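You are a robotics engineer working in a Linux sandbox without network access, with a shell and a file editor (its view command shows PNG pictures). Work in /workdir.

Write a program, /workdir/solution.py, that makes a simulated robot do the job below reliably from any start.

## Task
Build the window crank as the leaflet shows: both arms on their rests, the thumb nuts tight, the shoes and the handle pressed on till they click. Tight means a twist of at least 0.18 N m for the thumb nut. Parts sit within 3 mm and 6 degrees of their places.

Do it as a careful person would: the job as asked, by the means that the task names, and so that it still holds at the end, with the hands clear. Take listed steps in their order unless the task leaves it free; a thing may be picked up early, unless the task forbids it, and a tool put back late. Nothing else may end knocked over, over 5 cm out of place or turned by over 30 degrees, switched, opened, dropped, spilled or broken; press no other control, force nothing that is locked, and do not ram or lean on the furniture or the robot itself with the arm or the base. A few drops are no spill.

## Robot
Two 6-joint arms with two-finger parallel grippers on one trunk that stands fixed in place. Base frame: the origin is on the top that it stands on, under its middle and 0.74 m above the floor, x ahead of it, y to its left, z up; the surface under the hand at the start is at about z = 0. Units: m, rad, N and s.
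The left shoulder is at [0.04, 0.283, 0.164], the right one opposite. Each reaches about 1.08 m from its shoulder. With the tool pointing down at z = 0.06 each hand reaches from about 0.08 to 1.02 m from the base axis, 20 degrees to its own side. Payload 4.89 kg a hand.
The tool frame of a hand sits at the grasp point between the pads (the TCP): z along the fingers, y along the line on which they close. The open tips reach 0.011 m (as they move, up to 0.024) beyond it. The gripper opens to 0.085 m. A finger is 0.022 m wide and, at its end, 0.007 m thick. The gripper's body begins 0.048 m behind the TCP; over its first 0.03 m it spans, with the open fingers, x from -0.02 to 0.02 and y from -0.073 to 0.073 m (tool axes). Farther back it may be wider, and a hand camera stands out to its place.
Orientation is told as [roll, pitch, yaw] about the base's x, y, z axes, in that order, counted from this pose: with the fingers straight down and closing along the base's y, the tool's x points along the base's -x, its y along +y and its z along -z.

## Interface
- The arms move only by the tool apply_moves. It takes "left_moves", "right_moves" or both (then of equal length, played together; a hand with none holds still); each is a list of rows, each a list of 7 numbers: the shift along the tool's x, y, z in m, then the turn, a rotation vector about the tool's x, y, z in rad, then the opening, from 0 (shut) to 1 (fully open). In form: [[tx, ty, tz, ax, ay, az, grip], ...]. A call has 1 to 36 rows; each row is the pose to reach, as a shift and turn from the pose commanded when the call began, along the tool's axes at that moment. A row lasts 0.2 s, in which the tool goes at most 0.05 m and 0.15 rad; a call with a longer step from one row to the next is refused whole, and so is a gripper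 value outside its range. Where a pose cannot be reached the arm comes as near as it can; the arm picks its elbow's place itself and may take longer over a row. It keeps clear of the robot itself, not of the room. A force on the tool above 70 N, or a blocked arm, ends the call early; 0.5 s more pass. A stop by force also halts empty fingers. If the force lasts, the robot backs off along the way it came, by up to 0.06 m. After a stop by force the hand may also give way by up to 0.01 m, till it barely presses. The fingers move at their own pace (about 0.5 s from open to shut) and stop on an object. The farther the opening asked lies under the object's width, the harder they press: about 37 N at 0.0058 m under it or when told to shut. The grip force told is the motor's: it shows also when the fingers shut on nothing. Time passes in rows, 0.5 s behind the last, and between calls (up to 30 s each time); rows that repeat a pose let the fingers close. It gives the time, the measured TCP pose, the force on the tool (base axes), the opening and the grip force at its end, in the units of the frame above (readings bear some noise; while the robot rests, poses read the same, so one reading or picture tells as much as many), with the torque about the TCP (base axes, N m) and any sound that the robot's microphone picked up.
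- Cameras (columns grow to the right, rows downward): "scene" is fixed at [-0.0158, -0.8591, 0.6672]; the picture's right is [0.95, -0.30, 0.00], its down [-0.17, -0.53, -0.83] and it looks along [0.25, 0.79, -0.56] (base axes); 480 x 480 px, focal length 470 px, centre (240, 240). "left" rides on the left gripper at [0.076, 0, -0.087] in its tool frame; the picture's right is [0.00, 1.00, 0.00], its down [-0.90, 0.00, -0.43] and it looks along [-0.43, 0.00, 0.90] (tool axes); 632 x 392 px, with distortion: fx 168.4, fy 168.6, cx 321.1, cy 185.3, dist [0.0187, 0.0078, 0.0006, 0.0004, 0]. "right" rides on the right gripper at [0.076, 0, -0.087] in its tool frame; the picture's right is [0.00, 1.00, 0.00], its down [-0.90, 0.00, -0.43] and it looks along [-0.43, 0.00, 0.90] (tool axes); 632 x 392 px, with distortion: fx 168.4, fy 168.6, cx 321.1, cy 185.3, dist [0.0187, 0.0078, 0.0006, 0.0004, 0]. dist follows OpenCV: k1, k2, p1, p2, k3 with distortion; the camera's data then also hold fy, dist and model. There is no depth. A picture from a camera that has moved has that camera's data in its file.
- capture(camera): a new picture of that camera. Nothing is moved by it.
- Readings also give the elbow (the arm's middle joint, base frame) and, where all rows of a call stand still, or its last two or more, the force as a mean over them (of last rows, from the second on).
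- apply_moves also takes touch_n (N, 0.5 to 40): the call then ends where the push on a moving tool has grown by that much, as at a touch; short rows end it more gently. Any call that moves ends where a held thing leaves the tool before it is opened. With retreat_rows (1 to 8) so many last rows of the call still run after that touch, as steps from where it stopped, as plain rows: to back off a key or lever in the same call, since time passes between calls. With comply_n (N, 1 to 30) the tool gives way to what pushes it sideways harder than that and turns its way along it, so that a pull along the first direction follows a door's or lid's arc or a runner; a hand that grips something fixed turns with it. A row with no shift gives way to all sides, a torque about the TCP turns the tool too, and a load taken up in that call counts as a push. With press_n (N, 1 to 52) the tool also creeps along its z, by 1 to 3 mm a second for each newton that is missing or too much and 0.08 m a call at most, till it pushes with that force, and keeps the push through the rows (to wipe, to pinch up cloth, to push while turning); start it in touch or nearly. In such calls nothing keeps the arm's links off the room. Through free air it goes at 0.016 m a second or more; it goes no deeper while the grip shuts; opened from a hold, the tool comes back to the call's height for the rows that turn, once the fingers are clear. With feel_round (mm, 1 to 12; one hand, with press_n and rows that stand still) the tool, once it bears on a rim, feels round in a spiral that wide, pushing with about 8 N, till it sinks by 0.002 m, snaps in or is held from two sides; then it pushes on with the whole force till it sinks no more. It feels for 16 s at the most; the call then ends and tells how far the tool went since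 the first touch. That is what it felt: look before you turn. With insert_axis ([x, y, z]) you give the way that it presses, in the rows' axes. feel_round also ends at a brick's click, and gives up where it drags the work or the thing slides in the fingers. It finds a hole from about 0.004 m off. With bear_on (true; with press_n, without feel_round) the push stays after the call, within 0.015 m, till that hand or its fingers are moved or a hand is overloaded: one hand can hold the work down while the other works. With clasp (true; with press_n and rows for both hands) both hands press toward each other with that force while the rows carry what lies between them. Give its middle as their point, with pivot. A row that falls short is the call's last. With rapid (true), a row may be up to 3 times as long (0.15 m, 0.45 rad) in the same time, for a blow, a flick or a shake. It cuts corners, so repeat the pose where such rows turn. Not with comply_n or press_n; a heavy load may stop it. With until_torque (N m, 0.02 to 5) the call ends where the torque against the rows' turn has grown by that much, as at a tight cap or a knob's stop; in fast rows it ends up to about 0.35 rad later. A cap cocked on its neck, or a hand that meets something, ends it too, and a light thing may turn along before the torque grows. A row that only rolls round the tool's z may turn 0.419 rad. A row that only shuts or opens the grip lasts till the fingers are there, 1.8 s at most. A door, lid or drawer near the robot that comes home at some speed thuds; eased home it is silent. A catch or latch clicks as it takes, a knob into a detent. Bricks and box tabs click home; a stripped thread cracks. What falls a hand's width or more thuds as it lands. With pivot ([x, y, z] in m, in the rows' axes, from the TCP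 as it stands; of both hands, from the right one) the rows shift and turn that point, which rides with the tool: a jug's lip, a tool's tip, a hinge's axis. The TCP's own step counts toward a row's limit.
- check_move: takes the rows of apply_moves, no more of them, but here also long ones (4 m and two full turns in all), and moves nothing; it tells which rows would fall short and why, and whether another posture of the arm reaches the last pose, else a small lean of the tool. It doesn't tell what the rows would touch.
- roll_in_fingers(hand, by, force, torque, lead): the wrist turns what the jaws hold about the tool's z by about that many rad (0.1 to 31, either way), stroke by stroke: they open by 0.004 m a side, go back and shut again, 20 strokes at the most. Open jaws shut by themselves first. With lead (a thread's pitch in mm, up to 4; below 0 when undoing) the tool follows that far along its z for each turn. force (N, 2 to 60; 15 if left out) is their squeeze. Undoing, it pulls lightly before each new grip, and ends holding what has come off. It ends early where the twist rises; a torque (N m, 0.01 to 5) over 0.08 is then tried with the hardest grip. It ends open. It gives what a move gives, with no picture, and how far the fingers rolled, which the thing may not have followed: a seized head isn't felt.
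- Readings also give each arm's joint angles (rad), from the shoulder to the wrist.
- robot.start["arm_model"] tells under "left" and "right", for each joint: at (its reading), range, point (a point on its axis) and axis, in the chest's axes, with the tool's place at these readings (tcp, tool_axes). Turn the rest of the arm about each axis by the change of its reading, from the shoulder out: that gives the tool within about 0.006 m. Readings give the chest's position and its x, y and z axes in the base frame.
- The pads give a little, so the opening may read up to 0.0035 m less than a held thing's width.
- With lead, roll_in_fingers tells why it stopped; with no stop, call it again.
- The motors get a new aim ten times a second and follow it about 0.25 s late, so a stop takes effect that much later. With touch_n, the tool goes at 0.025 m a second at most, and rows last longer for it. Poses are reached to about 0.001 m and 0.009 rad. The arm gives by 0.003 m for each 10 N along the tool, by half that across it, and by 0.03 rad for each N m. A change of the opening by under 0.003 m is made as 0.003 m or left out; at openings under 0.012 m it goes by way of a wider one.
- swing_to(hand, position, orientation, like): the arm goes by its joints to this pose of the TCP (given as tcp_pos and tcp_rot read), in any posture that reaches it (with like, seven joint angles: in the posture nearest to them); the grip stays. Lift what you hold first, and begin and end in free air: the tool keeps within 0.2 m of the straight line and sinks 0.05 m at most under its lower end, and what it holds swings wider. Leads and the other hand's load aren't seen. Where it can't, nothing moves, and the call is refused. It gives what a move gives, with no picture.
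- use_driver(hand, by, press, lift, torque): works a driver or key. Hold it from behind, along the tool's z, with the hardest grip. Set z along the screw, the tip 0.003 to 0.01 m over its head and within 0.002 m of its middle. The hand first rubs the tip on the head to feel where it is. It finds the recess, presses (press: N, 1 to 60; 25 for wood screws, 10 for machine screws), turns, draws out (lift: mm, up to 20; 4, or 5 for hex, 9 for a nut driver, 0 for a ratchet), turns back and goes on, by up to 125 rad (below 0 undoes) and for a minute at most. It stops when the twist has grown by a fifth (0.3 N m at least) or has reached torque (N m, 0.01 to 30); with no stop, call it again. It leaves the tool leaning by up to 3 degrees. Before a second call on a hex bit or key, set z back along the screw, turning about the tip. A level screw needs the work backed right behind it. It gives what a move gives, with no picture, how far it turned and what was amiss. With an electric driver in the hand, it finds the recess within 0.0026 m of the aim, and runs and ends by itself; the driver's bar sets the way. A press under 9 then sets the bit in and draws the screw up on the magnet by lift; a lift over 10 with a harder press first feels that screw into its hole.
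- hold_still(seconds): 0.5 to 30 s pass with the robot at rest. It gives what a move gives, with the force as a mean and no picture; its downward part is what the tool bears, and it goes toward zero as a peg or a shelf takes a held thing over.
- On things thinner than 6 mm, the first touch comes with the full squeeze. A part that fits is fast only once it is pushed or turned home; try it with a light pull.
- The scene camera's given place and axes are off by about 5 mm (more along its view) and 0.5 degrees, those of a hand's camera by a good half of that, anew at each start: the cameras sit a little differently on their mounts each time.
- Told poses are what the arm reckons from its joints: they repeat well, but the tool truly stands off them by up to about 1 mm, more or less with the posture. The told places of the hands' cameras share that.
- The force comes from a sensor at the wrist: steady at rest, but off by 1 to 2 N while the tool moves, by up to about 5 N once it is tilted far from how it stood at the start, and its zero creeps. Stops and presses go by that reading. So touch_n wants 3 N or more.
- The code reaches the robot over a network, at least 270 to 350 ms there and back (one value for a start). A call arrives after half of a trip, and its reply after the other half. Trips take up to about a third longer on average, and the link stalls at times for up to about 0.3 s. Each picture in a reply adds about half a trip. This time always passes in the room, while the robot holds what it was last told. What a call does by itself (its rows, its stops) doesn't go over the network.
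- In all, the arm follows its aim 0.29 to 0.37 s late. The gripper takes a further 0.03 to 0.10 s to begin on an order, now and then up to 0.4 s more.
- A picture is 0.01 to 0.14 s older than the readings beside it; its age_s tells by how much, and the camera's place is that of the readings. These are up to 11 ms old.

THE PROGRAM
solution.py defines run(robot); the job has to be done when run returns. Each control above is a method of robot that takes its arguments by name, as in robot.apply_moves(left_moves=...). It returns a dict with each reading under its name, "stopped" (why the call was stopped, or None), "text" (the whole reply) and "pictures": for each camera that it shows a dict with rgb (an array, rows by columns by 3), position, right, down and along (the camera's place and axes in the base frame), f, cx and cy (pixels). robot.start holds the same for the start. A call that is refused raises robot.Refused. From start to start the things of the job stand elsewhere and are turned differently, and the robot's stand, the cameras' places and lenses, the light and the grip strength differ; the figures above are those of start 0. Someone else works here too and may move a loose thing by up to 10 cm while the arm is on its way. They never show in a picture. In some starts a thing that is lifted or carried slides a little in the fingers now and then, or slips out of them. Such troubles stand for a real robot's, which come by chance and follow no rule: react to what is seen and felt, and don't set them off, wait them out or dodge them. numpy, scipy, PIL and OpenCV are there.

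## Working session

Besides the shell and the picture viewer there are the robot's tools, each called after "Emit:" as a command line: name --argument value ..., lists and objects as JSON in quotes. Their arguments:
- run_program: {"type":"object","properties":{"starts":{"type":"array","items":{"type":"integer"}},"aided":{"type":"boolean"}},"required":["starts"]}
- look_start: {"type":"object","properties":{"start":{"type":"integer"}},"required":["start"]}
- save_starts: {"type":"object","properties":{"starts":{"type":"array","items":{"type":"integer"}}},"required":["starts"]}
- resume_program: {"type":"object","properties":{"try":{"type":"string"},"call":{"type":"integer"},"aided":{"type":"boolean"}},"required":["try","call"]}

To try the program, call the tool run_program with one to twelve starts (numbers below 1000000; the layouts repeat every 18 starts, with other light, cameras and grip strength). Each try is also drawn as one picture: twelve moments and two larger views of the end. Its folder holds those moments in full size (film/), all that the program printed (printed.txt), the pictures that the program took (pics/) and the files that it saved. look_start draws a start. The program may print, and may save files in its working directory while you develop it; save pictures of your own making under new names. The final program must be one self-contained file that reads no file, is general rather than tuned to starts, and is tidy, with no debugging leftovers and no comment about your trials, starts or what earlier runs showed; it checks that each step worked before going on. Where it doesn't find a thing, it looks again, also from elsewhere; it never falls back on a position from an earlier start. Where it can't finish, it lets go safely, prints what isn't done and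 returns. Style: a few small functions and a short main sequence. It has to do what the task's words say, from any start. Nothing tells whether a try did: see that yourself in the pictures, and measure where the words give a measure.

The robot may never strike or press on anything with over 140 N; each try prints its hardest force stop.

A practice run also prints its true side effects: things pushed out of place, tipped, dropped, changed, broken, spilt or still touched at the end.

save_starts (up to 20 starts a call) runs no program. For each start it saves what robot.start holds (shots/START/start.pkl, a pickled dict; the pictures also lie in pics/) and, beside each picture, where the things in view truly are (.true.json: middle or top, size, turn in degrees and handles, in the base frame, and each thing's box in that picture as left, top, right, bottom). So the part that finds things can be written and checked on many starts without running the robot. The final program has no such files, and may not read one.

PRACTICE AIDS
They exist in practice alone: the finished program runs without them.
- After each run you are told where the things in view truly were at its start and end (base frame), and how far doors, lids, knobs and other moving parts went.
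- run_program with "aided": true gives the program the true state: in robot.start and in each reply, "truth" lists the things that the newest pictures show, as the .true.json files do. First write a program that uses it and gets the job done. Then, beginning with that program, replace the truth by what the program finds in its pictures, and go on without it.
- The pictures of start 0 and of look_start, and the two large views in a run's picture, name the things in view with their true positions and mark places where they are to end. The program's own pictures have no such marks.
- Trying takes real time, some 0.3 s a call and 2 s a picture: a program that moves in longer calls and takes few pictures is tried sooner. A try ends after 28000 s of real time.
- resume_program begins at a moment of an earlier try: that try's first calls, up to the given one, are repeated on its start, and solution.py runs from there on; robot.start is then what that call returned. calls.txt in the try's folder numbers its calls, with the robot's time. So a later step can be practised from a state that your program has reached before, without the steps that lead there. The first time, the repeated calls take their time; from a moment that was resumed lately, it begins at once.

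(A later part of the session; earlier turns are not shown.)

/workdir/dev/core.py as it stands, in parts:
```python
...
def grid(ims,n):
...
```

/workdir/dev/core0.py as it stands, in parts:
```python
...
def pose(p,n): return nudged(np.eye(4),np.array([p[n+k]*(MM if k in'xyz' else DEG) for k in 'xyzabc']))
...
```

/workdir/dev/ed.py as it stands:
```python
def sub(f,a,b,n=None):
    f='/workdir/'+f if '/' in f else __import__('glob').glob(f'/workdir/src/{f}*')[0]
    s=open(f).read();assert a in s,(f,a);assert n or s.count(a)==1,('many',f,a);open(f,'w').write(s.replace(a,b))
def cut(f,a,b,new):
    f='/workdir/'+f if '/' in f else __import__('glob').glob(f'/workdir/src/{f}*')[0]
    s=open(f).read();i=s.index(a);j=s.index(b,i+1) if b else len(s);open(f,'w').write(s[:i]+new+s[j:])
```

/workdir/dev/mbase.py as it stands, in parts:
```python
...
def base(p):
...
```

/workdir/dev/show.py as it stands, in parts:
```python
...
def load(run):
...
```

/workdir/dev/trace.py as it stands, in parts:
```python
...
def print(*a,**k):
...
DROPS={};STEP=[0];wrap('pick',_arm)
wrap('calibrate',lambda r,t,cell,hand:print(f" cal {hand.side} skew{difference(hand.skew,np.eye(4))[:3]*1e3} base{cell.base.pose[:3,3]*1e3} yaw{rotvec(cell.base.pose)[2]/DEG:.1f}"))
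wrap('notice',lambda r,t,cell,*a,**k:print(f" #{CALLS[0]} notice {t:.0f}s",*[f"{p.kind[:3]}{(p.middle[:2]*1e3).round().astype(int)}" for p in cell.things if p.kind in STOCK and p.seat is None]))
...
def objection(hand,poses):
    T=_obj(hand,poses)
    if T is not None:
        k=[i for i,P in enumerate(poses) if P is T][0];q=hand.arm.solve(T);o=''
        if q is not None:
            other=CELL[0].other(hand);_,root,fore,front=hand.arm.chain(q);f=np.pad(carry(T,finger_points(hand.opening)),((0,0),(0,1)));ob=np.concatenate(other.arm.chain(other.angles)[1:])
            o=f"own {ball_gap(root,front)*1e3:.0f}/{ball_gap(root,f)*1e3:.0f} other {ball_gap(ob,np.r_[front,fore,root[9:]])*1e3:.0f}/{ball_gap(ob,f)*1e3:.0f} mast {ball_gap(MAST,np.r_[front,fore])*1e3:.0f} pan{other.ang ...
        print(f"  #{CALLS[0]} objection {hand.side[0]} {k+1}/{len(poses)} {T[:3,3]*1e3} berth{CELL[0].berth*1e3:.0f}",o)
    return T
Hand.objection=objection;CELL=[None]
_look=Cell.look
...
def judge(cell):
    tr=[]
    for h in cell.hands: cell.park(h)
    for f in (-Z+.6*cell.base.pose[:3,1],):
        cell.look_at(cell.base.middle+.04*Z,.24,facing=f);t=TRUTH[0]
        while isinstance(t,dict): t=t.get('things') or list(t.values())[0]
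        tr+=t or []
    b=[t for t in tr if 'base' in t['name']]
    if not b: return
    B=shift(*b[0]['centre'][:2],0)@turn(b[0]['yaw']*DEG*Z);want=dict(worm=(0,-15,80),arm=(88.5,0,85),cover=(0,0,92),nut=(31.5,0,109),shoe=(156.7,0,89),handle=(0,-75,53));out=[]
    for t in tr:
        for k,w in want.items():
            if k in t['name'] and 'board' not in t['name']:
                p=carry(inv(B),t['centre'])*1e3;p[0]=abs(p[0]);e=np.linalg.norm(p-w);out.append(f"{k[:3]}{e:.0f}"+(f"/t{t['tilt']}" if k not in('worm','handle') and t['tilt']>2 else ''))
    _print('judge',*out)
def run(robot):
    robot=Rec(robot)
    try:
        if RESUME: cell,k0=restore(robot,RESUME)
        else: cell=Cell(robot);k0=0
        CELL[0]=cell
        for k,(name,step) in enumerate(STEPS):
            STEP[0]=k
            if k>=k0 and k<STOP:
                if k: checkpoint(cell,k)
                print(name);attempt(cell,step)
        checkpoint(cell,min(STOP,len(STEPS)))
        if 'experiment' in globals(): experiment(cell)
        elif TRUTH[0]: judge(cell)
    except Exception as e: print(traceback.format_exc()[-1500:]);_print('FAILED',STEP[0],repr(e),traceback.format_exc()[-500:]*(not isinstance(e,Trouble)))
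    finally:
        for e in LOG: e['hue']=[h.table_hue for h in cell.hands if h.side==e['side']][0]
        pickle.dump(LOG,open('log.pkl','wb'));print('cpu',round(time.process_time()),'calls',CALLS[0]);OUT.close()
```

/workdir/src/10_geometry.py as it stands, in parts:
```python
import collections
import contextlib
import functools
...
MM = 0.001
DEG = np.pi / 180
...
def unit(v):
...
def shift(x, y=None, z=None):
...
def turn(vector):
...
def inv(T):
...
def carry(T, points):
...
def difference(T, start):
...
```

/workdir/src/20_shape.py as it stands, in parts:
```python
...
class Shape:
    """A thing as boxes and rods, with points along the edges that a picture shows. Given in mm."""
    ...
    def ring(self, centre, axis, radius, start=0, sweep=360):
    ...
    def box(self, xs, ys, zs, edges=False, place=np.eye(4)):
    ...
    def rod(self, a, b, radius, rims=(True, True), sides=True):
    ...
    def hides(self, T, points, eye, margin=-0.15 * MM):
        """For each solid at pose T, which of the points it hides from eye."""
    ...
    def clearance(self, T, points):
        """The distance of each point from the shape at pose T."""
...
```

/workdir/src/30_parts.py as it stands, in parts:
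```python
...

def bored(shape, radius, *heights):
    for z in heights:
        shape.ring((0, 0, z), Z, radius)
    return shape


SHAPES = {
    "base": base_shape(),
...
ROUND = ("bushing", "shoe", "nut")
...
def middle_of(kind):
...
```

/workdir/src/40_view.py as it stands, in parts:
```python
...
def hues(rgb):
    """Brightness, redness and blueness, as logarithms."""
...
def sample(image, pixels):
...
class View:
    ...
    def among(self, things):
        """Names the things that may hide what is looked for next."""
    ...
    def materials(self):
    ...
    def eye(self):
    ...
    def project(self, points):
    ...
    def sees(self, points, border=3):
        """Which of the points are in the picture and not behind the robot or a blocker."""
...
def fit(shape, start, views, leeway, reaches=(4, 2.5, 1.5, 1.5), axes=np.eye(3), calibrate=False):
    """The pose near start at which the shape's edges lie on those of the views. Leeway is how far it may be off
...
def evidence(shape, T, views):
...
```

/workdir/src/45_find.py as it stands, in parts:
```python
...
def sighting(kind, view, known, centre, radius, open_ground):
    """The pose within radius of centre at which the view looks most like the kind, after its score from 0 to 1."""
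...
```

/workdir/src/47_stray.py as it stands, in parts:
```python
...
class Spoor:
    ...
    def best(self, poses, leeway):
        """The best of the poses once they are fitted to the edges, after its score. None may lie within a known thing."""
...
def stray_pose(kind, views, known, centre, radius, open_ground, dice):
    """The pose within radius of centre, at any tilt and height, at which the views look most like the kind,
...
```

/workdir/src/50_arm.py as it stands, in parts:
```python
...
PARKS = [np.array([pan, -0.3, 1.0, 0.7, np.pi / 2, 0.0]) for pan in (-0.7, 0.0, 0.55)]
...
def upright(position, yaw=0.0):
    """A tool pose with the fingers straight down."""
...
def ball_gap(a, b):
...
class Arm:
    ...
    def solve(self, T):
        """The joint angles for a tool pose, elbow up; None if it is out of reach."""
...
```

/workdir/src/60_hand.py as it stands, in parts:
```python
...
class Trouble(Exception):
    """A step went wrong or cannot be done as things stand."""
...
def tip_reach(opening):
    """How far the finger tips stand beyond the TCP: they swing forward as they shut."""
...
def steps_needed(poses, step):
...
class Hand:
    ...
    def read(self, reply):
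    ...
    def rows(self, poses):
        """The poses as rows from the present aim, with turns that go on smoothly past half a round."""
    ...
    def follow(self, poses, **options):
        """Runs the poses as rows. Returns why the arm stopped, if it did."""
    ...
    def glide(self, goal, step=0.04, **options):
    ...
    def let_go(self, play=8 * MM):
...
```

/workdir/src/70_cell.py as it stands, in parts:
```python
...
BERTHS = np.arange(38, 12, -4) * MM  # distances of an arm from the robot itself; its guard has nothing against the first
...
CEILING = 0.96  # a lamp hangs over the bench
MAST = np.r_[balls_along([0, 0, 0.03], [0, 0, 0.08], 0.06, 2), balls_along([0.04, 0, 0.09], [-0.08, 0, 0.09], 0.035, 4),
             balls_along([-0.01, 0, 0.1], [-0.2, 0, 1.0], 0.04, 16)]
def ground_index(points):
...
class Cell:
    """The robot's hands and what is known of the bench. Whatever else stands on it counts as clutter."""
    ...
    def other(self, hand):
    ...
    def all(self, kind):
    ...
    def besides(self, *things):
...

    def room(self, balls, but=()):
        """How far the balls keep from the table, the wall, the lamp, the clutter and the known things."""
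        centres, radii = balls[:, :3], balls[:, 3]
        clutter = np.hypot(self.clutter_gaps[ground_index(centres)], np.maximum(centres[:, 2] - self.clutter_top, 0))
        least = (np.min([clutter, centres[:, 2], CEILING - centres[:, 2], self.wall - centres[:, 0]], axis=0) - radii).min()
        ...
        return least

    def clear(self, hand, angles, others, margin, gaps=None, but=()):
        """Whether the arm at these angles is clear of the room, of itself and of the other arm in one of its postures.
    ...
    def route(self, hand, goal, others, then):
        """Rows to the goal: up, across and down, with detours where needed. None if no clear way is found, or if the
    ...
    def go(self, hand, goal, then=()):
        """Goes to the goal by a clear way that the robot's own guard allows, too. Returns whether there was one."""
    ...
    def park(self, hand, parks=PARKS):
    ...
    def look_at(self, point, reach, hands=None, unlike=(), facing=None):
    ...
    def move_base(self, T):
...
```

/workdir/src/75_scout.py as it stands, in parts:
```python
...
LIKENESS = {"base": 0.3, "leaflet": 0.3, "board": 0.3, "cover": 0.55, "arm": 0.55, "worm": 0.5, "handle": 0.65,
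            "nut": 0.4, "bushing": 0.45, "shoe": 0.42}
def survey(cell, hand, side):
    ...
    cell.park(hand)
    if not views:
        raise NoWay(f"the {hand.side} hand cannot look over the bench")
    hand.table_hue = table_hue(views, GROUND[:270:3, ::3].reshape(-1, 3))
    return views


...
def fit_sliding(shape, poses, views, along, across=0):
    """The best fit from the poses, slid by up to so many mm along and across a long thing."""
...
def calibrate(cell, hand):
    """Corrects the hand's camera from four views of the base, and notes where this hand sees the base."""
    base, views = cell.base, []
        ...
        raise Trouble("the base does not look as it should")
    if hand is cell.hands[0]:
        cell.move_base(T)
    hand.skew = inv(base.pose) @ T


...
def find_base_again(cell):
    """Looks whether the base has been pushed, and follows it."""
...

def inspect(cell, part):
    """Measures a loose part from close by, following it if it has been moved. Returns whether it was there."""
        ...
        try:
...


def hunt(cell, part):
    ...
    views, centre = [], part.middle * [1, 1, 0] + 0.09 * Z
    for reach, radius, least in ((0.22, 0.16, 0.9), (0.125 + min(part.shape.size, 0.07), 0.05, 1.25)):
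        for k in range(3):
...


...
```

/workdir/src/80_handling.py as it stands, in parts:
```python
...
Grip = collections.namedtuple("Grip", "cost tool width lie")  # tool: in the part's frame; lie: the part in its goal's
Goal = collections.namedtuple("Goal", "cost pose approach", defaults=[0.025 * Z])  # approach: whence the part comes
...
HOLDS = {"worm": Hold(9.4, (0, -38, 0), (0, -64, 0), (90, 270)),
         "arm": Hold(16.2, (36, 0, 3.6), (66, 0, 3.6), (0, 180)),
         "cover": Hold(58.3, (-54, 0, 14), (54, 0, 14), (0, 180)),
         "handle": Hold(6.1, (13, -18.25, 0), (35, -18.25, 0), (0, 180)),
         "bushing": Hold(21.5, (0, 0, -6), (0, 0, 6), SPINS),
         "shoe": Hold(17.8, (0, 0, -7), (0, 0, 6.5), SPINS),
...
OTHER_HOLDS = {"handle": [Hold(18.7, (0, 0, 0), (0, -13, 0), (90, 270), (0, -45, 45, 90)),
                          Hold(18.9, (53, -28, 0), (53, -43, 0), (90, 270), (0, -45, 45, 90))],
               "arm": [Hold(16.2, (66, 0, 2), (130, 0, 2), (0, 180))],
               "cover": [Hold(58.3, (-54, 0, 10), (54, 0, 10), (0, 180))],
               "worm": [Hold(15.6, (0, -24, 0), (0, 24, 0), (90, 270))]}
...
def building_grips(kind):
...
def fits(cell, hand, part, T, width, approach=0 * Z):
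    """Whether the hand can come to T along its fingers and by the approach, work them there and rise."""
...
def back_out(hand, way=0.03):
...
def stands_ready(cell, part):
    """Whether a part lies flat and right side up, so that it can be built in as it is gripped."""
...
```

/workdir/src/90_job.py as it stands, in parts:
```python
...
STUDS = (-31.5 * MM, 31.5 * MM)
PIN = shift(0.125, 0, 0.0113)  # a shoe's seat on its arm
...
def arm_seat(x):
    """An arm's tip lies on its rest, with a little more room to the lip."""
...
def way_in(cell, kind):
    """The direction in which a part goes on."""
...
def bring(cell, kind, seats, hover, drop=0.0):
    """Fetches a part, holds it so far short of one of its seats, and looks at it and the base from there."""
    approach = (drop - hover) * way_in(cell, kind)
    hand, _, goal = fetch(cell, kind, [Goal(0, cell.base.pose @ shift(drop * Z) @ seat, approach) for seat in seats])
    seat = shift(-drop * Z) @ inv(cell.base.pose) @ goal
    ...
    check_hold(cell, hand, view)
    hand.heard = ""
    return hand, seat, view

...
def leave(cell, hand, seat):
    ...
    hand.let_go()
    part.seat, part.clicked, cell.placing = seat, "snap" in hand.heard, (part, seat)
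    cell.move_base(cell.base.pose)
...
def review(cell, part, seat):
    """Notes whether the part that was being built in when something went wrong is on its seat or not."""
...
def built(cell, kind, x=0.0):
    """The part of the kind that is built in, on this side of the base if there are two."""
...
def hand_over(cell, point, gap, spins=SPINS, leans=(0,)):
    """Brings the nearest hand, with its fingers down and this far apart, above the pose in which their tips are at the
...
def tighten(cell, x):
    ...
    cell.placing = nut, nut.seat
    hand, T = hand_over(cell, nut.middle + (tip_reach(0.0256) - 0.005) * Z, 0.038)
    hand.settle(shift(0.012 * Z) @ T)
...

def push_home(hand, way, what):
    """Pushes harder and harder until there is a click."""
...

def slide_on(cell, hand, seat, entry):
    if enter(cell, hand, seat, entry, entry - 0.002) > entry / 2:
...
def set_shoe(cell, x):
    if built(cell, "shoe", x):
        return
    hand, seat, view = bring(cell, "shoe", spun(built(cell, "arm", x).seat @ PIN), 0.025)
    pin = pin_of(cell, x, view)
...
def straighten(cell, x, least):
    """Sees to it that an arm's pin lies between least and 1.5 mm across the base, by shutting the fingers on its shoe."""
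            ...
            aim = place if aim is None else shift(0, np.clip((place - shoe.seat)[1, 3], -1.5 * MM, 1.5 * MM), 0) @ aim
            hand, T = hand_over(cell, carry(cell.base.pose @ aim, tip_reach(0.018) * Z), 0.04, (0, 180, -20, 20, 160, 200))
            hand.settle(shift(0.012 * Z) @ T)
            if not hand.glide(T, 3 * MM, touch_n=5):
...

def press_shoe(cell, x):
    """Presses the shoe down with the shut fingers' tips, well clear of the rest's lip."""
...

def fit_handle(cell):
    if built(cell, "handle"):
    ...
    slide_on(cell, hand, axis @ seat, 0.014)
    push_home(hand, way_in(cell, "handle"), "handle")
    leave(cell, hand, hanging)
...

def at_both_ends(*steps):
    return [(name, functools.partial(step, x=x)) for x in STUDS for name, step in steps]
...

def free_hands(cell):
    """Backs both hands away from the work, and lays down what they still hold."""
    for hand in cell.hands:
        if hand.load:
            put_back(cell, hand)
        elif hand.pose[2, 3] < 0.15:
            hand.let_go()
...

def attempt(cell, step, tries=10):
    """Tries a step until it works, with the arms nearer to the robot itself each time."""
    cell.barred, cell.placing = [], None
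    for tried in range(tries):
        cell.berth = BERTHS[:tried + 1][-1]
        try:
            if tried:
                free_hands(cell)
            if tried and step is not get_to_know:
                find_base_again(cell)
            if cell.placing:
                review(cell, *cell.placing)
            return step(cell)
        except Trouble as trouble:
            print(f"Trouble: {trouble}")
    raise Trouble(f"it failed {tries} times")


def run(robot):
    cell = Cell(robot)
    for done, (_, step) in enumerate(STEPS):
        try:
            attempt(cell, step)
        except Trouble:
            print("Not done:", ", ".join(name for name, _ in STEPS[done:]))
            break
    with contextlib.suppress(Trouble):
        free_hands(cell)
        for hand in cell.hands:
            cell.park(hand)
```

```bash
cd /workdir && cp -r src /tmp/src_bak && python3 - <<'E'
exec(open('dev/ed.py').read())
sub('90','nut.middle + (tip_reach(0.0256) - 0.005) * Z, 0.038)','nut.middle - 0.004 * Z, 0.038)')
sub('90','''            hand, T = hand_over(cell, carry(cell.base.pose @ aim, tip_reach(0.018) * Z), 0.04, (0, 180, -20, 20, 160, 200))
''','''            tips = carry(cell.base.pose @ aim, 1.7 * MM * Z)
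            hand, T = hand_over(cell, tips, 0.04, (0, 180, -20, 20, 160, 200), (0, -15, 15, -25, 25))
''')
cut('90','def push_home(','def slide_on(','''def push_home(cell, hand, way, what):
    """Pushes harder and harder until there is a click."""
    start = hand.aim
    for depth in np.arange(1, 15, 1.5):
        if cell.heard_click() or -hand.force @ way > 35:
            break
        hand.follow([shift(depth * MM * way) @ start] * 3)
    hand.glide(hand.pose)
    if not cell.heard_click():
        raise Trouble(f"the {what} did not click")


''')
sub('90','''    if built(cell, "shoe", x):
        return
''','')
cut('90','def press_shoe(','def fit_handle(','''def fit_shoe(cell, x):
    """Sets a shoe on its pin and presses it down with the shut fingers' tips, well clear of the rest's lip."""
    if not built(cell, "shoe", x):
        set_shoe(cell, x)
    shoe = built(cell, "shoe", x)
    cell.placing = shoe, arm_seat(x) @ PIN
    if not cell.heard_click():
        straighten(cell, x, 0.0)
    if not cell.heard_click():
        hand, T = hand_over(cell, shoe.middle + 0.008 * Z, 0.0)
        hand.glide(shift(0.003 * Z) @ T)
        hand.glide(shift(-0.006 * Z) @ T, 2 * MM, touch_n=5)
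        push_home(cell, hand, -Z, "shoe")
        back_out(hand)
    shoe.clicked = True
    straighten(cell, x, -1.5 * MM)


''')
sub('90','push_home(hand, way_in','push_home(cell, hand, way_in')
sub('90','seat, "snap" in hand.heard, (part, seat)','seat, cell.heard_click(), (part, seat)')
sub('90','''    hand.heard = ""
    return hand, seat, view''','''    return hand, seat, view''')
sub('90','''    approach = (drop - hover) * way_in(cell, kind)
''','''    for hand in cell.hands:
        hand.heard = ""
    approach = (drop - hover) * way_in(cell, kind)
''')
sub('70','''    def room(self, balls''','''    def heard_click(self):
        """Whether there has been a click since the last part was fetched."""
        return any("snap" in hand.heard for hand in self.hands)

    def room(self, balls''')
cut('90','def at_both_ends(','def free_hands(','''# ---------------------------------------------------------------- the job

def at_both_ends(name, step):
    return [(f"{which} {name}", functools.partial(step, x=x)) for which, x in zip(("first", "second"), STUDS)]


STEPS = [("looking over the bench", get_to_know),
         ("worm", set_worm),
         *at_both_ends("bushing", set_bushing),
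         *at_both_ends("arm", set_arm),
         ("cover", set_cover),
         *at_both_ends("thumb nut on", screw_nut),
         *at_both_ends("thumb nut tight", tighten),
         *at_both_ends("shoe", fit_shoe),
         ("handle", fit_handle)]


''')
cut('90','def attempt(',None,'''def attempt(cell, step, tries=10):
    """Tries a step until it works, with the arms nearer to the robot itself each time. Returns whether it did."""
    cell.barred, cell.placing = [], None
    for tried in range(tries):
        cell.berth = BERTHS[:tried + 1][-1]
        try:
            if tried:
                free_hands(cell)
            if tried and step is not get_to_know:
                find_base_again(cell)
            if cell.placing:
                review(cell, *cell.placing)
            step(cell)
            return True
        except (Trouble, ValueError, cv2.error) as trouble:  # the last two: a picture that allows no fit
            print(f"Trouble: {trouble}")
    return False


def withdraw(cell):
    """Leaves the work, with both hands empty and clear of it."""
    cell.barred = []
    with contextlib.suppress(Trouble):
        free_hands(cell)
    for hand in cell.hands:
        with contextlib.suppress(Trouble):
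            cell.park(hand)


def run(robot):
    cell = Cell(robot)
    for done, (_, step) in enumerate(STEPS):
        if not attempt(cell, step):
            print("Not done:", ", ".join(name for name, _ in STEPS[done:]))
            break
    withdraw(cell)
''')
sub('dev/trace.py',"print(name);attempt(cell,step)","print(name)\n                if not attempt(cell,step): raise Trouble('gave up')")
sub('dev/trace.py',"for h in cell.hands: cell.park(h)\n    for f","withdraw(cell)\n    for f")
sub('75','''    if hand is cell.hands[0]:
        cell.move_base(T)
    hand.skew = inv(base.pose) @ T
''','''    return T
''')
sub('75','''from four views of the base, and notes where this hand sees the base."""''','''from four views of the base. Returns where this hand sees the base."""''')
sub('75','''    for hand in cell.hands:
        calibrate(cell, hand)
''','''    near, far = cell.hands if cell.base.pose[1, 3] > 0 else cell.hands[::-1]
    cell.move_base(calibrate(cell, near))
    with contextlib.suppress(NoWay):  # a hand that cannot look at the base does not build either
        far.skew = inv(cell.base.pose) @ calibrate(cell, far)
''')
sub('dev/trace.py',"""print(f" cal {hand.side} skew{difference(hand.skew,np.eye(4))[:3]*1e3} base""","""print(f" cal {hand.side} skew{difference(inv(cell.base.pose)@r,np.eye(4))[:3]*1e3} base""")
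E
awk 'length>120{print FILENAME":"FNR": "$0}' src/*.py | wc -l;  awk 'length>130{print FILENAME":"FNR": "$0}' src/*.py | wc -l; python3 -m pyflakes --version 2>&1 | head -1; python3 -m black --version 2>&1 | head -1
```

```text
57
13
python3.13: No module named pyflakes
python3.13: No module named black
```

```bash
cd /workdir && cp /tmp/src_bak/75_scout.py src/75_scout.py && python3 - <<'E'
exec(open('dev/ed.py').read())
sub('dev/trace.py',"difference(inv(cell.base.pose)@r,np.eye(4))","difference(hand.skew,np.eye(4))")
E
awk 'length>120{print substr(FILENAME,5,2)":"FNR": "$0}' src/*.py
```

```text
30:35:     return s.rod((53, -25, 0), (53, -43, 0), 9.45, (False, False)).rod((53, -43, 0), (53, -46.2, 0), 6.8, (False, True), False)
30:76:     "shoe": bored(Shape("black", 1).rod((0, 0, -7), (0, 0, 5.5), 8.8, (True, False)).rod((0, 0, 5.5), (0, 0, 6.5), 8.1, (False, True), False),
30:78:     "nut": bored(Shape("brass", 1).rod((0, 0, -5.2), (0, 0, 5.2), 12.8).rod((0, 0, -11.4), (0, 0, -5.2), 6.6, (True, False)),
30:82: TELLS = {"arm": (Shape().box((20, 133), (-8, 8), (0, 4)).rod((125, 0, 4), (125, 0, 14), 3.5), shift(4 * MM * Z) @ turn(np.pi * X)),
30:83:          "cover": (Shape().box((-56, 56), (-29, 29), (10, 18)).rod((-31.5, 0, 0), (-31.5, 0, 10), 9).rod((31.5, 0, 0), (31.5, 0, 10), 9),
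40:16:     found = [sample(np.dstack(hues(view.picture["rgb"])[1:]), view.project(points[view.sees(points)])[None])[0] for view in views]
40:130:         misses = offsets[best[1] + 1] + np.clip(0.25 * (before - after) / np.minimum(before - 2 * here + after, -1e-6), -0.25, 0.25)
40:150:             rows.append(np.c_[rates, np.cross(points - T[:3, 3], rates), -rates @ R, -np.cross(points - view.eye, rates) @ R])
45:11: LIES = collections.defaultdict(lambda: [np.eye(4), turn(np.pi * X)], worm=[np.eye(4)], arm=[np.eye(4)], cover=[np.eye(4)])
45:13: YAWS = {"base": range(0, 180, 3), "board": range(0, 180, 3), "leaflet": range(-111, -68, 3)}  # the leaflet faces the robot
45:39:             found.append((turn(yaw * DEG * Z) @ lie, {m: cv2.warpAffine(f, spin, f.shape) / len(filters) for m, f in filters.items()}))
45:55:     return {name: np.where(seen, sample(image, pixels), np.float32(0.3)) for name, image in view.materials.items()}, seen
45:70:         scores = allowed * sum(cv2.filter2D(maps[m] - 0.3, -1, f, borderType=cv2.BORDER_CONSTANT) for m, f in filters.items())
45:79:     return np.linalg.solve(sum(squares) + 1e-3 * np.eye(3), sum(S @ p for S, p in zip(squares, points)) + 1e-3 * points[0])
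45:103:     level = max((fit(shape, T, views, (3, 3, 0.3, 0.01, 0.01, 5)) for T in levels), key=lambda T: evidence(shape, T, views))
47:30:         for solid, hidden in zip(thing.shape.solids, thing.shape.hides(thing.pose, grid.reshape(-1, 3), view.eye, 2 * MM)):
47:45:         self.points = np.r_[inside, shape.points[np.linspace(0, len(shape.points) - 1, 60).astype(int)]] - middle_of(kind)
47:59:         return 2.5 * found[:, range(100), self.layers].mean(1) / len(self.views) - 20 * np.maximum(-points[..., 2].min(1), 0)
47:62:         """The best of the poses once they are fitted to the edges, after its score. None may lie within a known thing."""
47:78:     middles = dice.uniform(np.maximum(centre - radius, [-1, -1, 0]), np.minimum(centre + radius, [1, 1, 0.14]), (len(turns), 3))
47:84:             spins, slides = blur * np.exp(dice.normal(-0.5, 0.8, (2, len(scores), 1))) * dice.normal(size=(2, len(scores), 3))
47:87:             turns, middles, scores = turns * Rotation.from_rotvec(taken * spins / levers), middles + taken * slides, scores + gains
47:115:         found.append(spoor.best([shift(place) @ lie for place in middles[:10] for lie in LIES[kind]], (3, 3, 3, 1, 1, 1)))
70:3: BERTHS = np.arange(38, 12, -4) * MM  # distances of an arm from the robot itself; its guard has nothing against the first
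70:52:         least = (np.min([clutter, centres[:, 2], CEILING - centres[:, 2], self.wall - centres[:, 0]], axis=0) - radii).min()
70:73:         if min(ball_gap(root, np.r_[front, tool]), ball_gap(MAST, moving) + 0.022) < self.berth or ball_gap(forearm, tool) < 0.02:
70:114:         if not self.clear(hand, there, others, MM) or not all(self.clear(hand, hand.arm.solve(T), others, -np.inf) for T in then):
70:159:             if self.go(hand, goal, then) or any(self.route(hand, goal, [park], then) and self.park(self.other(hand), [park])
70:178:         for hand, yaw, lean, further in itertools.product(hands, np.arange(0, 360, 20), (0, -20, 20, -40), (0, 0.04, 0.1, 0.18)):
70:193:         return not any(thing.shape.hides(thing.pose, point[None] + unit(eye - point) * 0.015, eye).any() for thing in tall)
75:23:     found = [sighting(kind, view, cell.besides(*but), view.eye if centre is None else centre, radius, cell.clutter_gaps > 0.01)
75:30:     poses = [T @ shift(x * MM, y * MM, 0) for T in poses for x in range(-along, along + 1, 8) for y in range(-across, across + 1, 12)]
75:41:     poses, views = [T for score, T in sighted[:rivals] if score > LIKENESS[kind]], [view.among(cell.things) for view in views]
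75:57:     clutter = cv2.morphologyEx((~bare).astype(np.uint8), cv2.MORPH_OPEN, cv2.getStructuringElement(cv2.MORPH_ELLIPSE, (31, 31)))
75:140:     leaflet.pose = fit_sliding(leaflet.shape, [leaflet.pose], [view.among(cell.besides(leaflet)) for view in views], 8, 12)
75:186:             looks.append(cell.look_at(part.middle, 0.125 + min(part.shape.size, 0.07), [view.hand for view in views[:1]], looks,
75:215:         score, T = stray_pose(part.kind, views, cell.besides(part), centre, radius, cell.clutter_gaps > 0.01, cell.dice) if views else (0, None)
80:48:                 found.append(Grip(cost + 1.5 * (kind not in ROUND and inv(tool)[0, 3] < -0.01), tool, width * MM, np.eye(4)))
80:67:     for grip in (grip for hold in [HOLDS[kind], *OTHER_HOLDS.get(kind, ())] for grip in grips(kind, hold, leans, slides)):
80:74:         found.append(grip._replace(cost=grip.cost + costs[best], lie=shift(-carry(lie, middle_of(kind)) * [1, 1, 0]) @ lie))
80:118:     slides = [(0.8 * a, 0.6 * a) for a in range(-6, 7, 2)] if small else itertools.product((0, -3, 3, -6, 6), (0, -3, 3))
80:148:             hand.glide(shift(-0.004 * Z) @ T, MM, touch_n=4)  # an arm is so thin that the tips must reach what it lies on
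80:162:     return min(cell.clutter_gaps[ground_index(points)].min(), *(thing.shape.clearance(thing.pose, points).min() for thing in cell.besides(part)))
80:166:     """Other places of bare table that one of the hands reaches with ease, as goals: the nearer and roomier the better."""
80:171:         if room > 0.015 and far > 0.045 and in_reach and all(np.linalg.norm([x, y, 0] - foot.middle) > 0.29 for foot in cell.all("foot")):
80:173:     return [Goal(cost, shift(x, y, 0) @ turn(yaw * DEG * Z)) for cost, x, y in sorted(spots)[:40] for yaw in range(0, 360, 30)]
80:180:     hand.let_go(0.04 if hand.load.kind == "arm" and goal[2, 2] < 0.9 else 8 * MM)  # a tilted arm's gear must pass the fingers
80:197:     for goal in itertools.islice((goal for goal in goals if fits(cell, hand, part, goal @ inv(hand.hold), part.width)), 5):
80:277:     """The hands that could bring the part to one of the goals if it lay in the open, with the same side up if it is ready."""
80:278:     grips = [grip for grip in building_grips(part.kind) if not stands_ready(cell, part) or (part.pose @ grip.tool)[2, 2] < 0]
80:287:     """Picks up a part of the kind so that it can go to one of the goals, after standing it up or moving it if need be."""
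90:88:     found = np.concatenate([sample(view.materials[solid.material], view.project(points)[None])[0, view.sees(points)] for view in views])
90:97:     T = max((fit(part.shape, seat, views, leeway, axes=base[:3, :3]) for seat in seats), key=lambda T: evidence(part.shape, T, views))
90:145:         poses = [upright(point, yaw + spin * DEG) @ turn(lean * DEG * Y) @ shift(0, 0, -tip_reach(gap)) for spin in spins]
90:146:         for hand, T in sorted(itertools.product(cell.hands, poses), key=lambda pair: steps_needed([pair[0].pose, pair[1]], 0.015)):
90:228:     """Sees to it that an arm's pin lies between least and 1.5 mm across the base, by shutting the fingers on its shoe."""
90:271:     hand, seat, view = bring(cell, "handle", [hanging @ turn(roll * DEG * Y) for roll in (-90, 90, -75, 75, -60, 60)], 0.024)
```

```bash
cd /workdir && cp -r src /tmp/src_bak2 && cat > /tmp/wrap.py <<'E'
import glob
R={}
def r(f,n,text,count=1): R.setdefault(f,[]).append((n,count,text.strip('\n')))
r('30',35,'''
    s.rod((53, -25, 0), (53, -43, 0), 9.45, (False, False))
    return s.rod((53, -43, 0), (53, -46.2, 0), 6.8, (False, True), False)''')
r('30',75,'''
    "bushing": bushing_shape(),
    "shoe": shoe_shape(),
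    "nut": nut_shape(),''',5)
r('30',82,'''
TELLS = {"arm": (Shape().box((20, 133), (-8, 8), (0, 4)).rod((125, 0, 4), (125, 0, 14), 3.5),
                 shift(4 * MM * Z) @ turn(np.pi * X)),
         "cover": (Shape().box((-56, 56), (-29, 29), (10, 18))
                   .rod((-31.5, 0, 0), (-31.5, 0, 10), 9).rod((31.5, 0, 0), (31.5, 0, 10), 9),''',2)
r('40',16,'''
    found = [sample(np.dstack(hues(view.picture["rgb"])[1:]), view.project(points[view.sees(points)])[None])[0]
             for view in views]''')
r('40',130,'''
        vertex = 0.25 * (before - after) / np.minimum(before - 2 * here + after, -1e-6)
        misses = offsets[best[1] + 1] + np.clip(vertex, -0.25, 0.25)''')
r('40',150,'''
            rows.append(np.c_[rates, np.cross(points - T[:3, 3], rates),
                              -rates @ R, -np.cross(points - view.eye, rates) @ R])''')
r('45',11,'''
LIES = collections.defaultdict(lambda: [np.eye(4), turn(np.pi * X)],
                               worm=[np.eye(4)], arm=[np.eye(4)], cover=[np.eye(4)])''')
r('45',13,'''
# The turns that are tried for the large things; the leaflet faces the robot.
YAWS = {"base": range(0, 180, 3), "board": range(0, 180, 3), "leaflet": range(-111, -68, 3)}''')
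r('45',39,'''
            turned = {m: cv2.warpAffine(f, spin, f.shape) / len(filters) for m, f in filters.items()}
            found.append((turn(yaw * DEG * Z) @ lie, turned))''')
r('45',55,'''
    maps = {name: np.where(seen, sample(image, pixels), np.float32(0.3)) for name, image in view.materials.items()}
    return maps, seen''')
r('45',70,'''
        scores = allowed * sum(cv2.filter2D(maps[m] - 0.3, -1, f, borderType=cv2.BORDER_CONSTANT)
                               for m, f in filters.items())''')
r('45',79,'''
    pull = sum(S @ p for S, p in zip(squares, points))
    return np.linalg.solve(sum(squares) + 1e-3 * np.eye(3), pull + 1e-3 * points[0])''')
r('45',103,'''
    levels = [fit(shape, T, views, (3, 3, 0.3, 0.01, 0.01, 5)) for T in levels]
    level = max(levels, key=lambda T: evidence(shape, T, views))''')
r('47',30,'''
        covered = thing.shape.hides(thing.pose, grid.reshape(-1, 3), view.eye, 2 * MM)
        for solid, hidden in zip(thing.shape.solids, covered):''')
r('47',45,'''
        on_edges = shape.points[np.linspace(0, len(shape.points) - 1, 60).astype(int)]
        self.points = np.r_[inside, on_edges] - middle_of(kind)''')
r('47',59,'''
        sunk = np.maximum(-points[..., 2].min(1), 0)
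        return 2.5 * found[:, range(100), self.layers].mean(1) / len(self.views) - 20 * sunk''')
r('47',62,'''
        """The best of the poses once fitted to the edges, after its score. None may lie within a known thing."""''')
r('47',78,'''
    low, high = np.maximum(centre - radius, [-1, -1, 0]), np.minimum(centre + radius, [1, 1, 0.14])
    middles = dice.uniform(low, high, (len(turns), 3))''')
r('47',84,'''
            strides = blur * np.exp(dice.normal(-0.5, 0.8, (2, len(scores), 1)))
            spins, slides = strides * dice.normal(size=(2, len(scores), 3))''')
r('47',87,'''
            turns = turns * Rotation.from_rotvec(taken * spins / levers)
            middles, scores = middles + taken * slides, scores + gains''')
r('47',115,'''
        levels = [shift(place) @ lie for place in middles[:10] for lie in LIES[kind]]
        found.append(spoor.best(levels, (3, 3, 3, 1, 1, 1)))''')
r('70',3,'''
# Distances that an arm keeps from the robot itself. The robot's own guard has nothing against the first.
BERTHS = np.arange(38, 12, -4) * MM''')
r('70',52,'''
        gaps = np.min([clutter, centres[:, 2], CEILING - centres[:, 2], self.wall - centres[:, 0]], axis=0)
        least = (gaps - radii).min()''')
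r('70',73,'''
        own = min(ball_gap(root, np.r_[front, tool]), ball_gap(MAST, moving) + 0.022)
        if own < self.berth or ball_gap(forearm, tool) < 0.02:''')
r('70',114,'''
        if not (self.clear(hand, there, others, MM)
                and all(self.clear(hand, hand.arm.solve(T), others, -np.inf) for T in then)):''')
r('70',159,'''
            if self.go(hand, goal, then) or any(
                    self.route(hand, goal, [park], then) and self.park(self.other(hand), [park])
                    and self.go(hand, goal, then) for park in PARKS):''',2)
r('70',178,'''
        for hand, yaw, lean, further in itertools.product(
                hands, np.arange(0, 360, 20), (0, -20, 20, -40), (0, 0.04, 0.1, 0.18)):''')
r('70',193,'''
        above = point[None] + unit(eye - point) * 0.015
        return not any(thing.shape.hides(thing.pose, above, eye).any() for thing in tall)''')
r('75',23,'''
    known, open_ground = cell.besides(*but), cell.clutter_gaps > 0.01
    found = [sighting(kind, view, known, view.eye if centre is None else centre, radius, open_ground) for view in views]''',2)
r('75',30,'''
    slides = list(itertools.product(range(-along, along + 1, 8), range(-across, across + 1, 12)))
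    poses = [T @ shift(x * MM, y * MM, 0) for T in poses for x, y in slides]''')
r('75',41,'''
    poses = [T for score, T in sighted[:rivals] if score > LIKENESS[kind]]
    views = [view.among(cell.things) for view in views]''')
r('75',57,'''
    disc = cv2.getStructuringElement(cv2.MORPH_ELLIPSE, (31, 31))
    clutter = cv2.morphologyEx((~bare).astype(np.uint8), cv2.MORPH_OPEN, disc)''')
r('75',140,'''
    views = [view.among(cell.besides(leaflet)) for view in views]
    leaflet.pose = fit_sliding(leaflet.shape, [leaflet.pose], views, 8, 12)''')
r('75',186,'''
            looks.append(cell.look_at(part.middle, close_reach(part), [view.hand for view in views[:1]], looks,''')
r('75',215,'''
        if not views:
            return False
        score, T = stray_pose(part.kind, views, cell.besides(part), centre, radius, cell.clutter_gaps > 0.01, cell.dice)''')
r('80',48,'''
                unseen = kind not in ROUND and inv(tool)[0, 3] < -0.01
                found.append(Grip(cost + 1.5 * unseen, tool, width * MM, np.eye(4)))''')
r('80',67,'''
    holds = [HOLDS[kind], *OTHER_HOLDS.get(kind, ())]
    for grip in (grip for hold in holds for grip in grips(kind, hold, leans, slides)):''')
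r('80',74,'''
        lie = shift(-carry(lie, middle_of(kind)) * [1, 1, 0]) @ lie
        found.append(grip._replace(cost=grip.cost + costs[best], lie=lie))''')
r('80',118,'''
    slides = np.outer(range(-6, 7, 2), (0.8, 0.6)) if small else itertools.product((0, -3, 3, -6, 6), (0, -3, 3))''')
r('80',148,'''
            hand.glide(shift(-0.004 * Z) @ T, MM, touch_n=4)  # an arm is so thin that the tips must reach its support''')
r('80',162,'''
    gaps = [thing.shape.clearance(thing.pose, points).min() for thing in cell.besides(part)]
    return min(cell.clutter_gaps[ground_index(points)].min(), *gaps)''')
r('80',166,'''
    """Other places of bare table that one of the hands reaches with ease, as goals. Near and roomy ones cost less."""''')
r('80',171,'''
        cramped = any(np.linalg.norm([x, y, 0] - foot.middle) < 0.29 for foot in cell.all("foot"))
        if room > 0.015 and far > 0.045 and in_reach and not cramped:''')
r('80',173,'''
    return [Goal(cost, shift(x, y, 0) @ turn(yaw * DEG * Z))
            for cost, x, y in sorted(spots)[:40] for yaw in range(0, 360, 30)]''')
r('80',180,'''
    tilted_arm = hand.load.kind == "arm" and goal[2, 2] < 0.9  # its gear has to pass between the fingers
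    hand.let_go(0.04 if tilted_arm else 8 * MM)''')
r('80',197,'''
    fitting = (goal for goal in goals if fits(cell, hand, part, goal @ inv(hand.hold), part.width))
    for goal in itertools.islice(fitting, 5):''')
r('80',277,'''
    """The hands that could bring the part to one of the goals if it lay in the open; a ready one keeps its side up."""
    ready = stands_ready(cell, part)
    grips = [grip for grip in building_grips(part.kind) if not ready or (part.pose @ grip.tool)[2, 2] < 0]''',2)
r('80',287,'''
    """Picks up a part of the kind for one of the goals, after standing it up or moving it if need be."""''')
r('90',88,'''
    found = np.concatenate([sample(view.materials[solid.material], view.project(points)[None])[0, view.sees(points)]
                            for view in views])''')
r('90',97,'''
    poses = [fit(part.shape, seat, views, leeway, axes=base[:3, :3]) for seat in seats]
    T = max(poses, key=lambda T: evidence(part.shape, T, views))''')
r('90',145,'''
        tips = [upright(point, yaw + spin * DEG) @ turn(lean * DEG * Y) for spin in spins]
        options = [(hand, tip @ shift(0, 0, -tip_reach(gap))) for hand in cell.hands for tip in tips]
        for hand, T in sorted(options, key=lambda option: steps_needed([option[0].pose, option[1]], 0.015)):''',2)
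r('90',228,'''
    """Brings an arm's pin between least and 1.5 mm off the base's middle line, by shutting the fingers on its shoe."""''')
r('90',271,'''
    seats = [hanging @ turn(roll * DEG * Y) for roll in (-90, 90, -75, 75, -60, 60)]
    hand, seat, view = bring(cell, "handle", seats, 0.024)''')
for f,items in R.items():
    p=glob.glob(f'src/{f}*')[0];L=open(p).read().split('\n')
    for n,c,t in sorted(items,reverse=True): L[n-1:n-1+c]=t.split('\n')
    open(p,'w').write('\n'.join(L))
exec(open('dev/ed.py').read())
cut('30','def bored(','SHAPES = {','''def bushing_shape():
    return Shape("white", 1).rod((0, 0, -6), (0, 0, 6), 10.75).ring((0, 0, -6), Z, 4.55).ring((0, 0, 6), Z, 4.55)


def shoe_shape():
    s = Shape("black", 1).rod((0, 0, -7), (0, 0, 5.5), 8.8, (True, False))
    return s.rod((0, 0, 5.5), (0, 0, 6.5), 8.1, (False, True), False).ring((0, 0, -7), Z, 4.6)


def nut_shape():
    s = Shape("brass", 1).rod((0, 0, -5.2), (0, 0, 5.2), 12.8).rod((0, 0, -11.4), (0, 0, -5.2), 6.6, (True, False))
    return s.ring((0, 0, -11.4), Z, 4.15).ring((0, 0, 5.5), Z, 4.15)


''')
sub('75','def inspect(','''def close_reach(part):
    """The distance from which a camera shows the part best."""
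    return 0.125 + min(part.shape.size, 0.07)


def inspect(''')
sub('75','(0.125 + min(part.shape.size, 0.07), 0.05, 1.25)','(close_reach(part), 0.05, 1.25)')
sub('10','import collections\n','''"""Builds the window crank: worm, bushings, arms, cover, thumb nuts, shoes and handle, in the leaflet's order.

Each thing is known by its shape and colours. The hand cameras find it and fit that shape to their pictures; grips and
ways are planned from there. Each step is checked by sight, force or sound, and is tried again if it went wrong.
The main sequence is at the end. Lengths are in m and angles in rad unless it says otherwise.
"""
import collections
''')
E
python3 /tmp/wrap.py && awk 'length>120{print substr(FILENAME,5,2)":"FNR": "$0}' src/*.py; diff -r /tmp/src_bak2 src | grep '^<' | awk 'length<=122' | cut -c1-130; ./mk
```

```text
< def bored(shape, radius, *heights):
<     for z in heights:
<         shape.ring((0, 0, z), Z, radius)
<     return shape
<     "bushing": bored(Shape("white", 1).rod((0, 0, -6), (0, 0, 6), 10.75), 4.55, -6, 6),
<                   4.6, -7),
<                  4.15, -11.4, 5.5),
<                                                 and self.go(hand, goal, then) for park in PARKS):
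<              for view in views]
<     for reach, radius, least in ((0.22, 0.16, 0.9), (0.125 + min(part.shape.size, 0.07), 0.05, 1.25)):
RESUME=None
STOP=99
```

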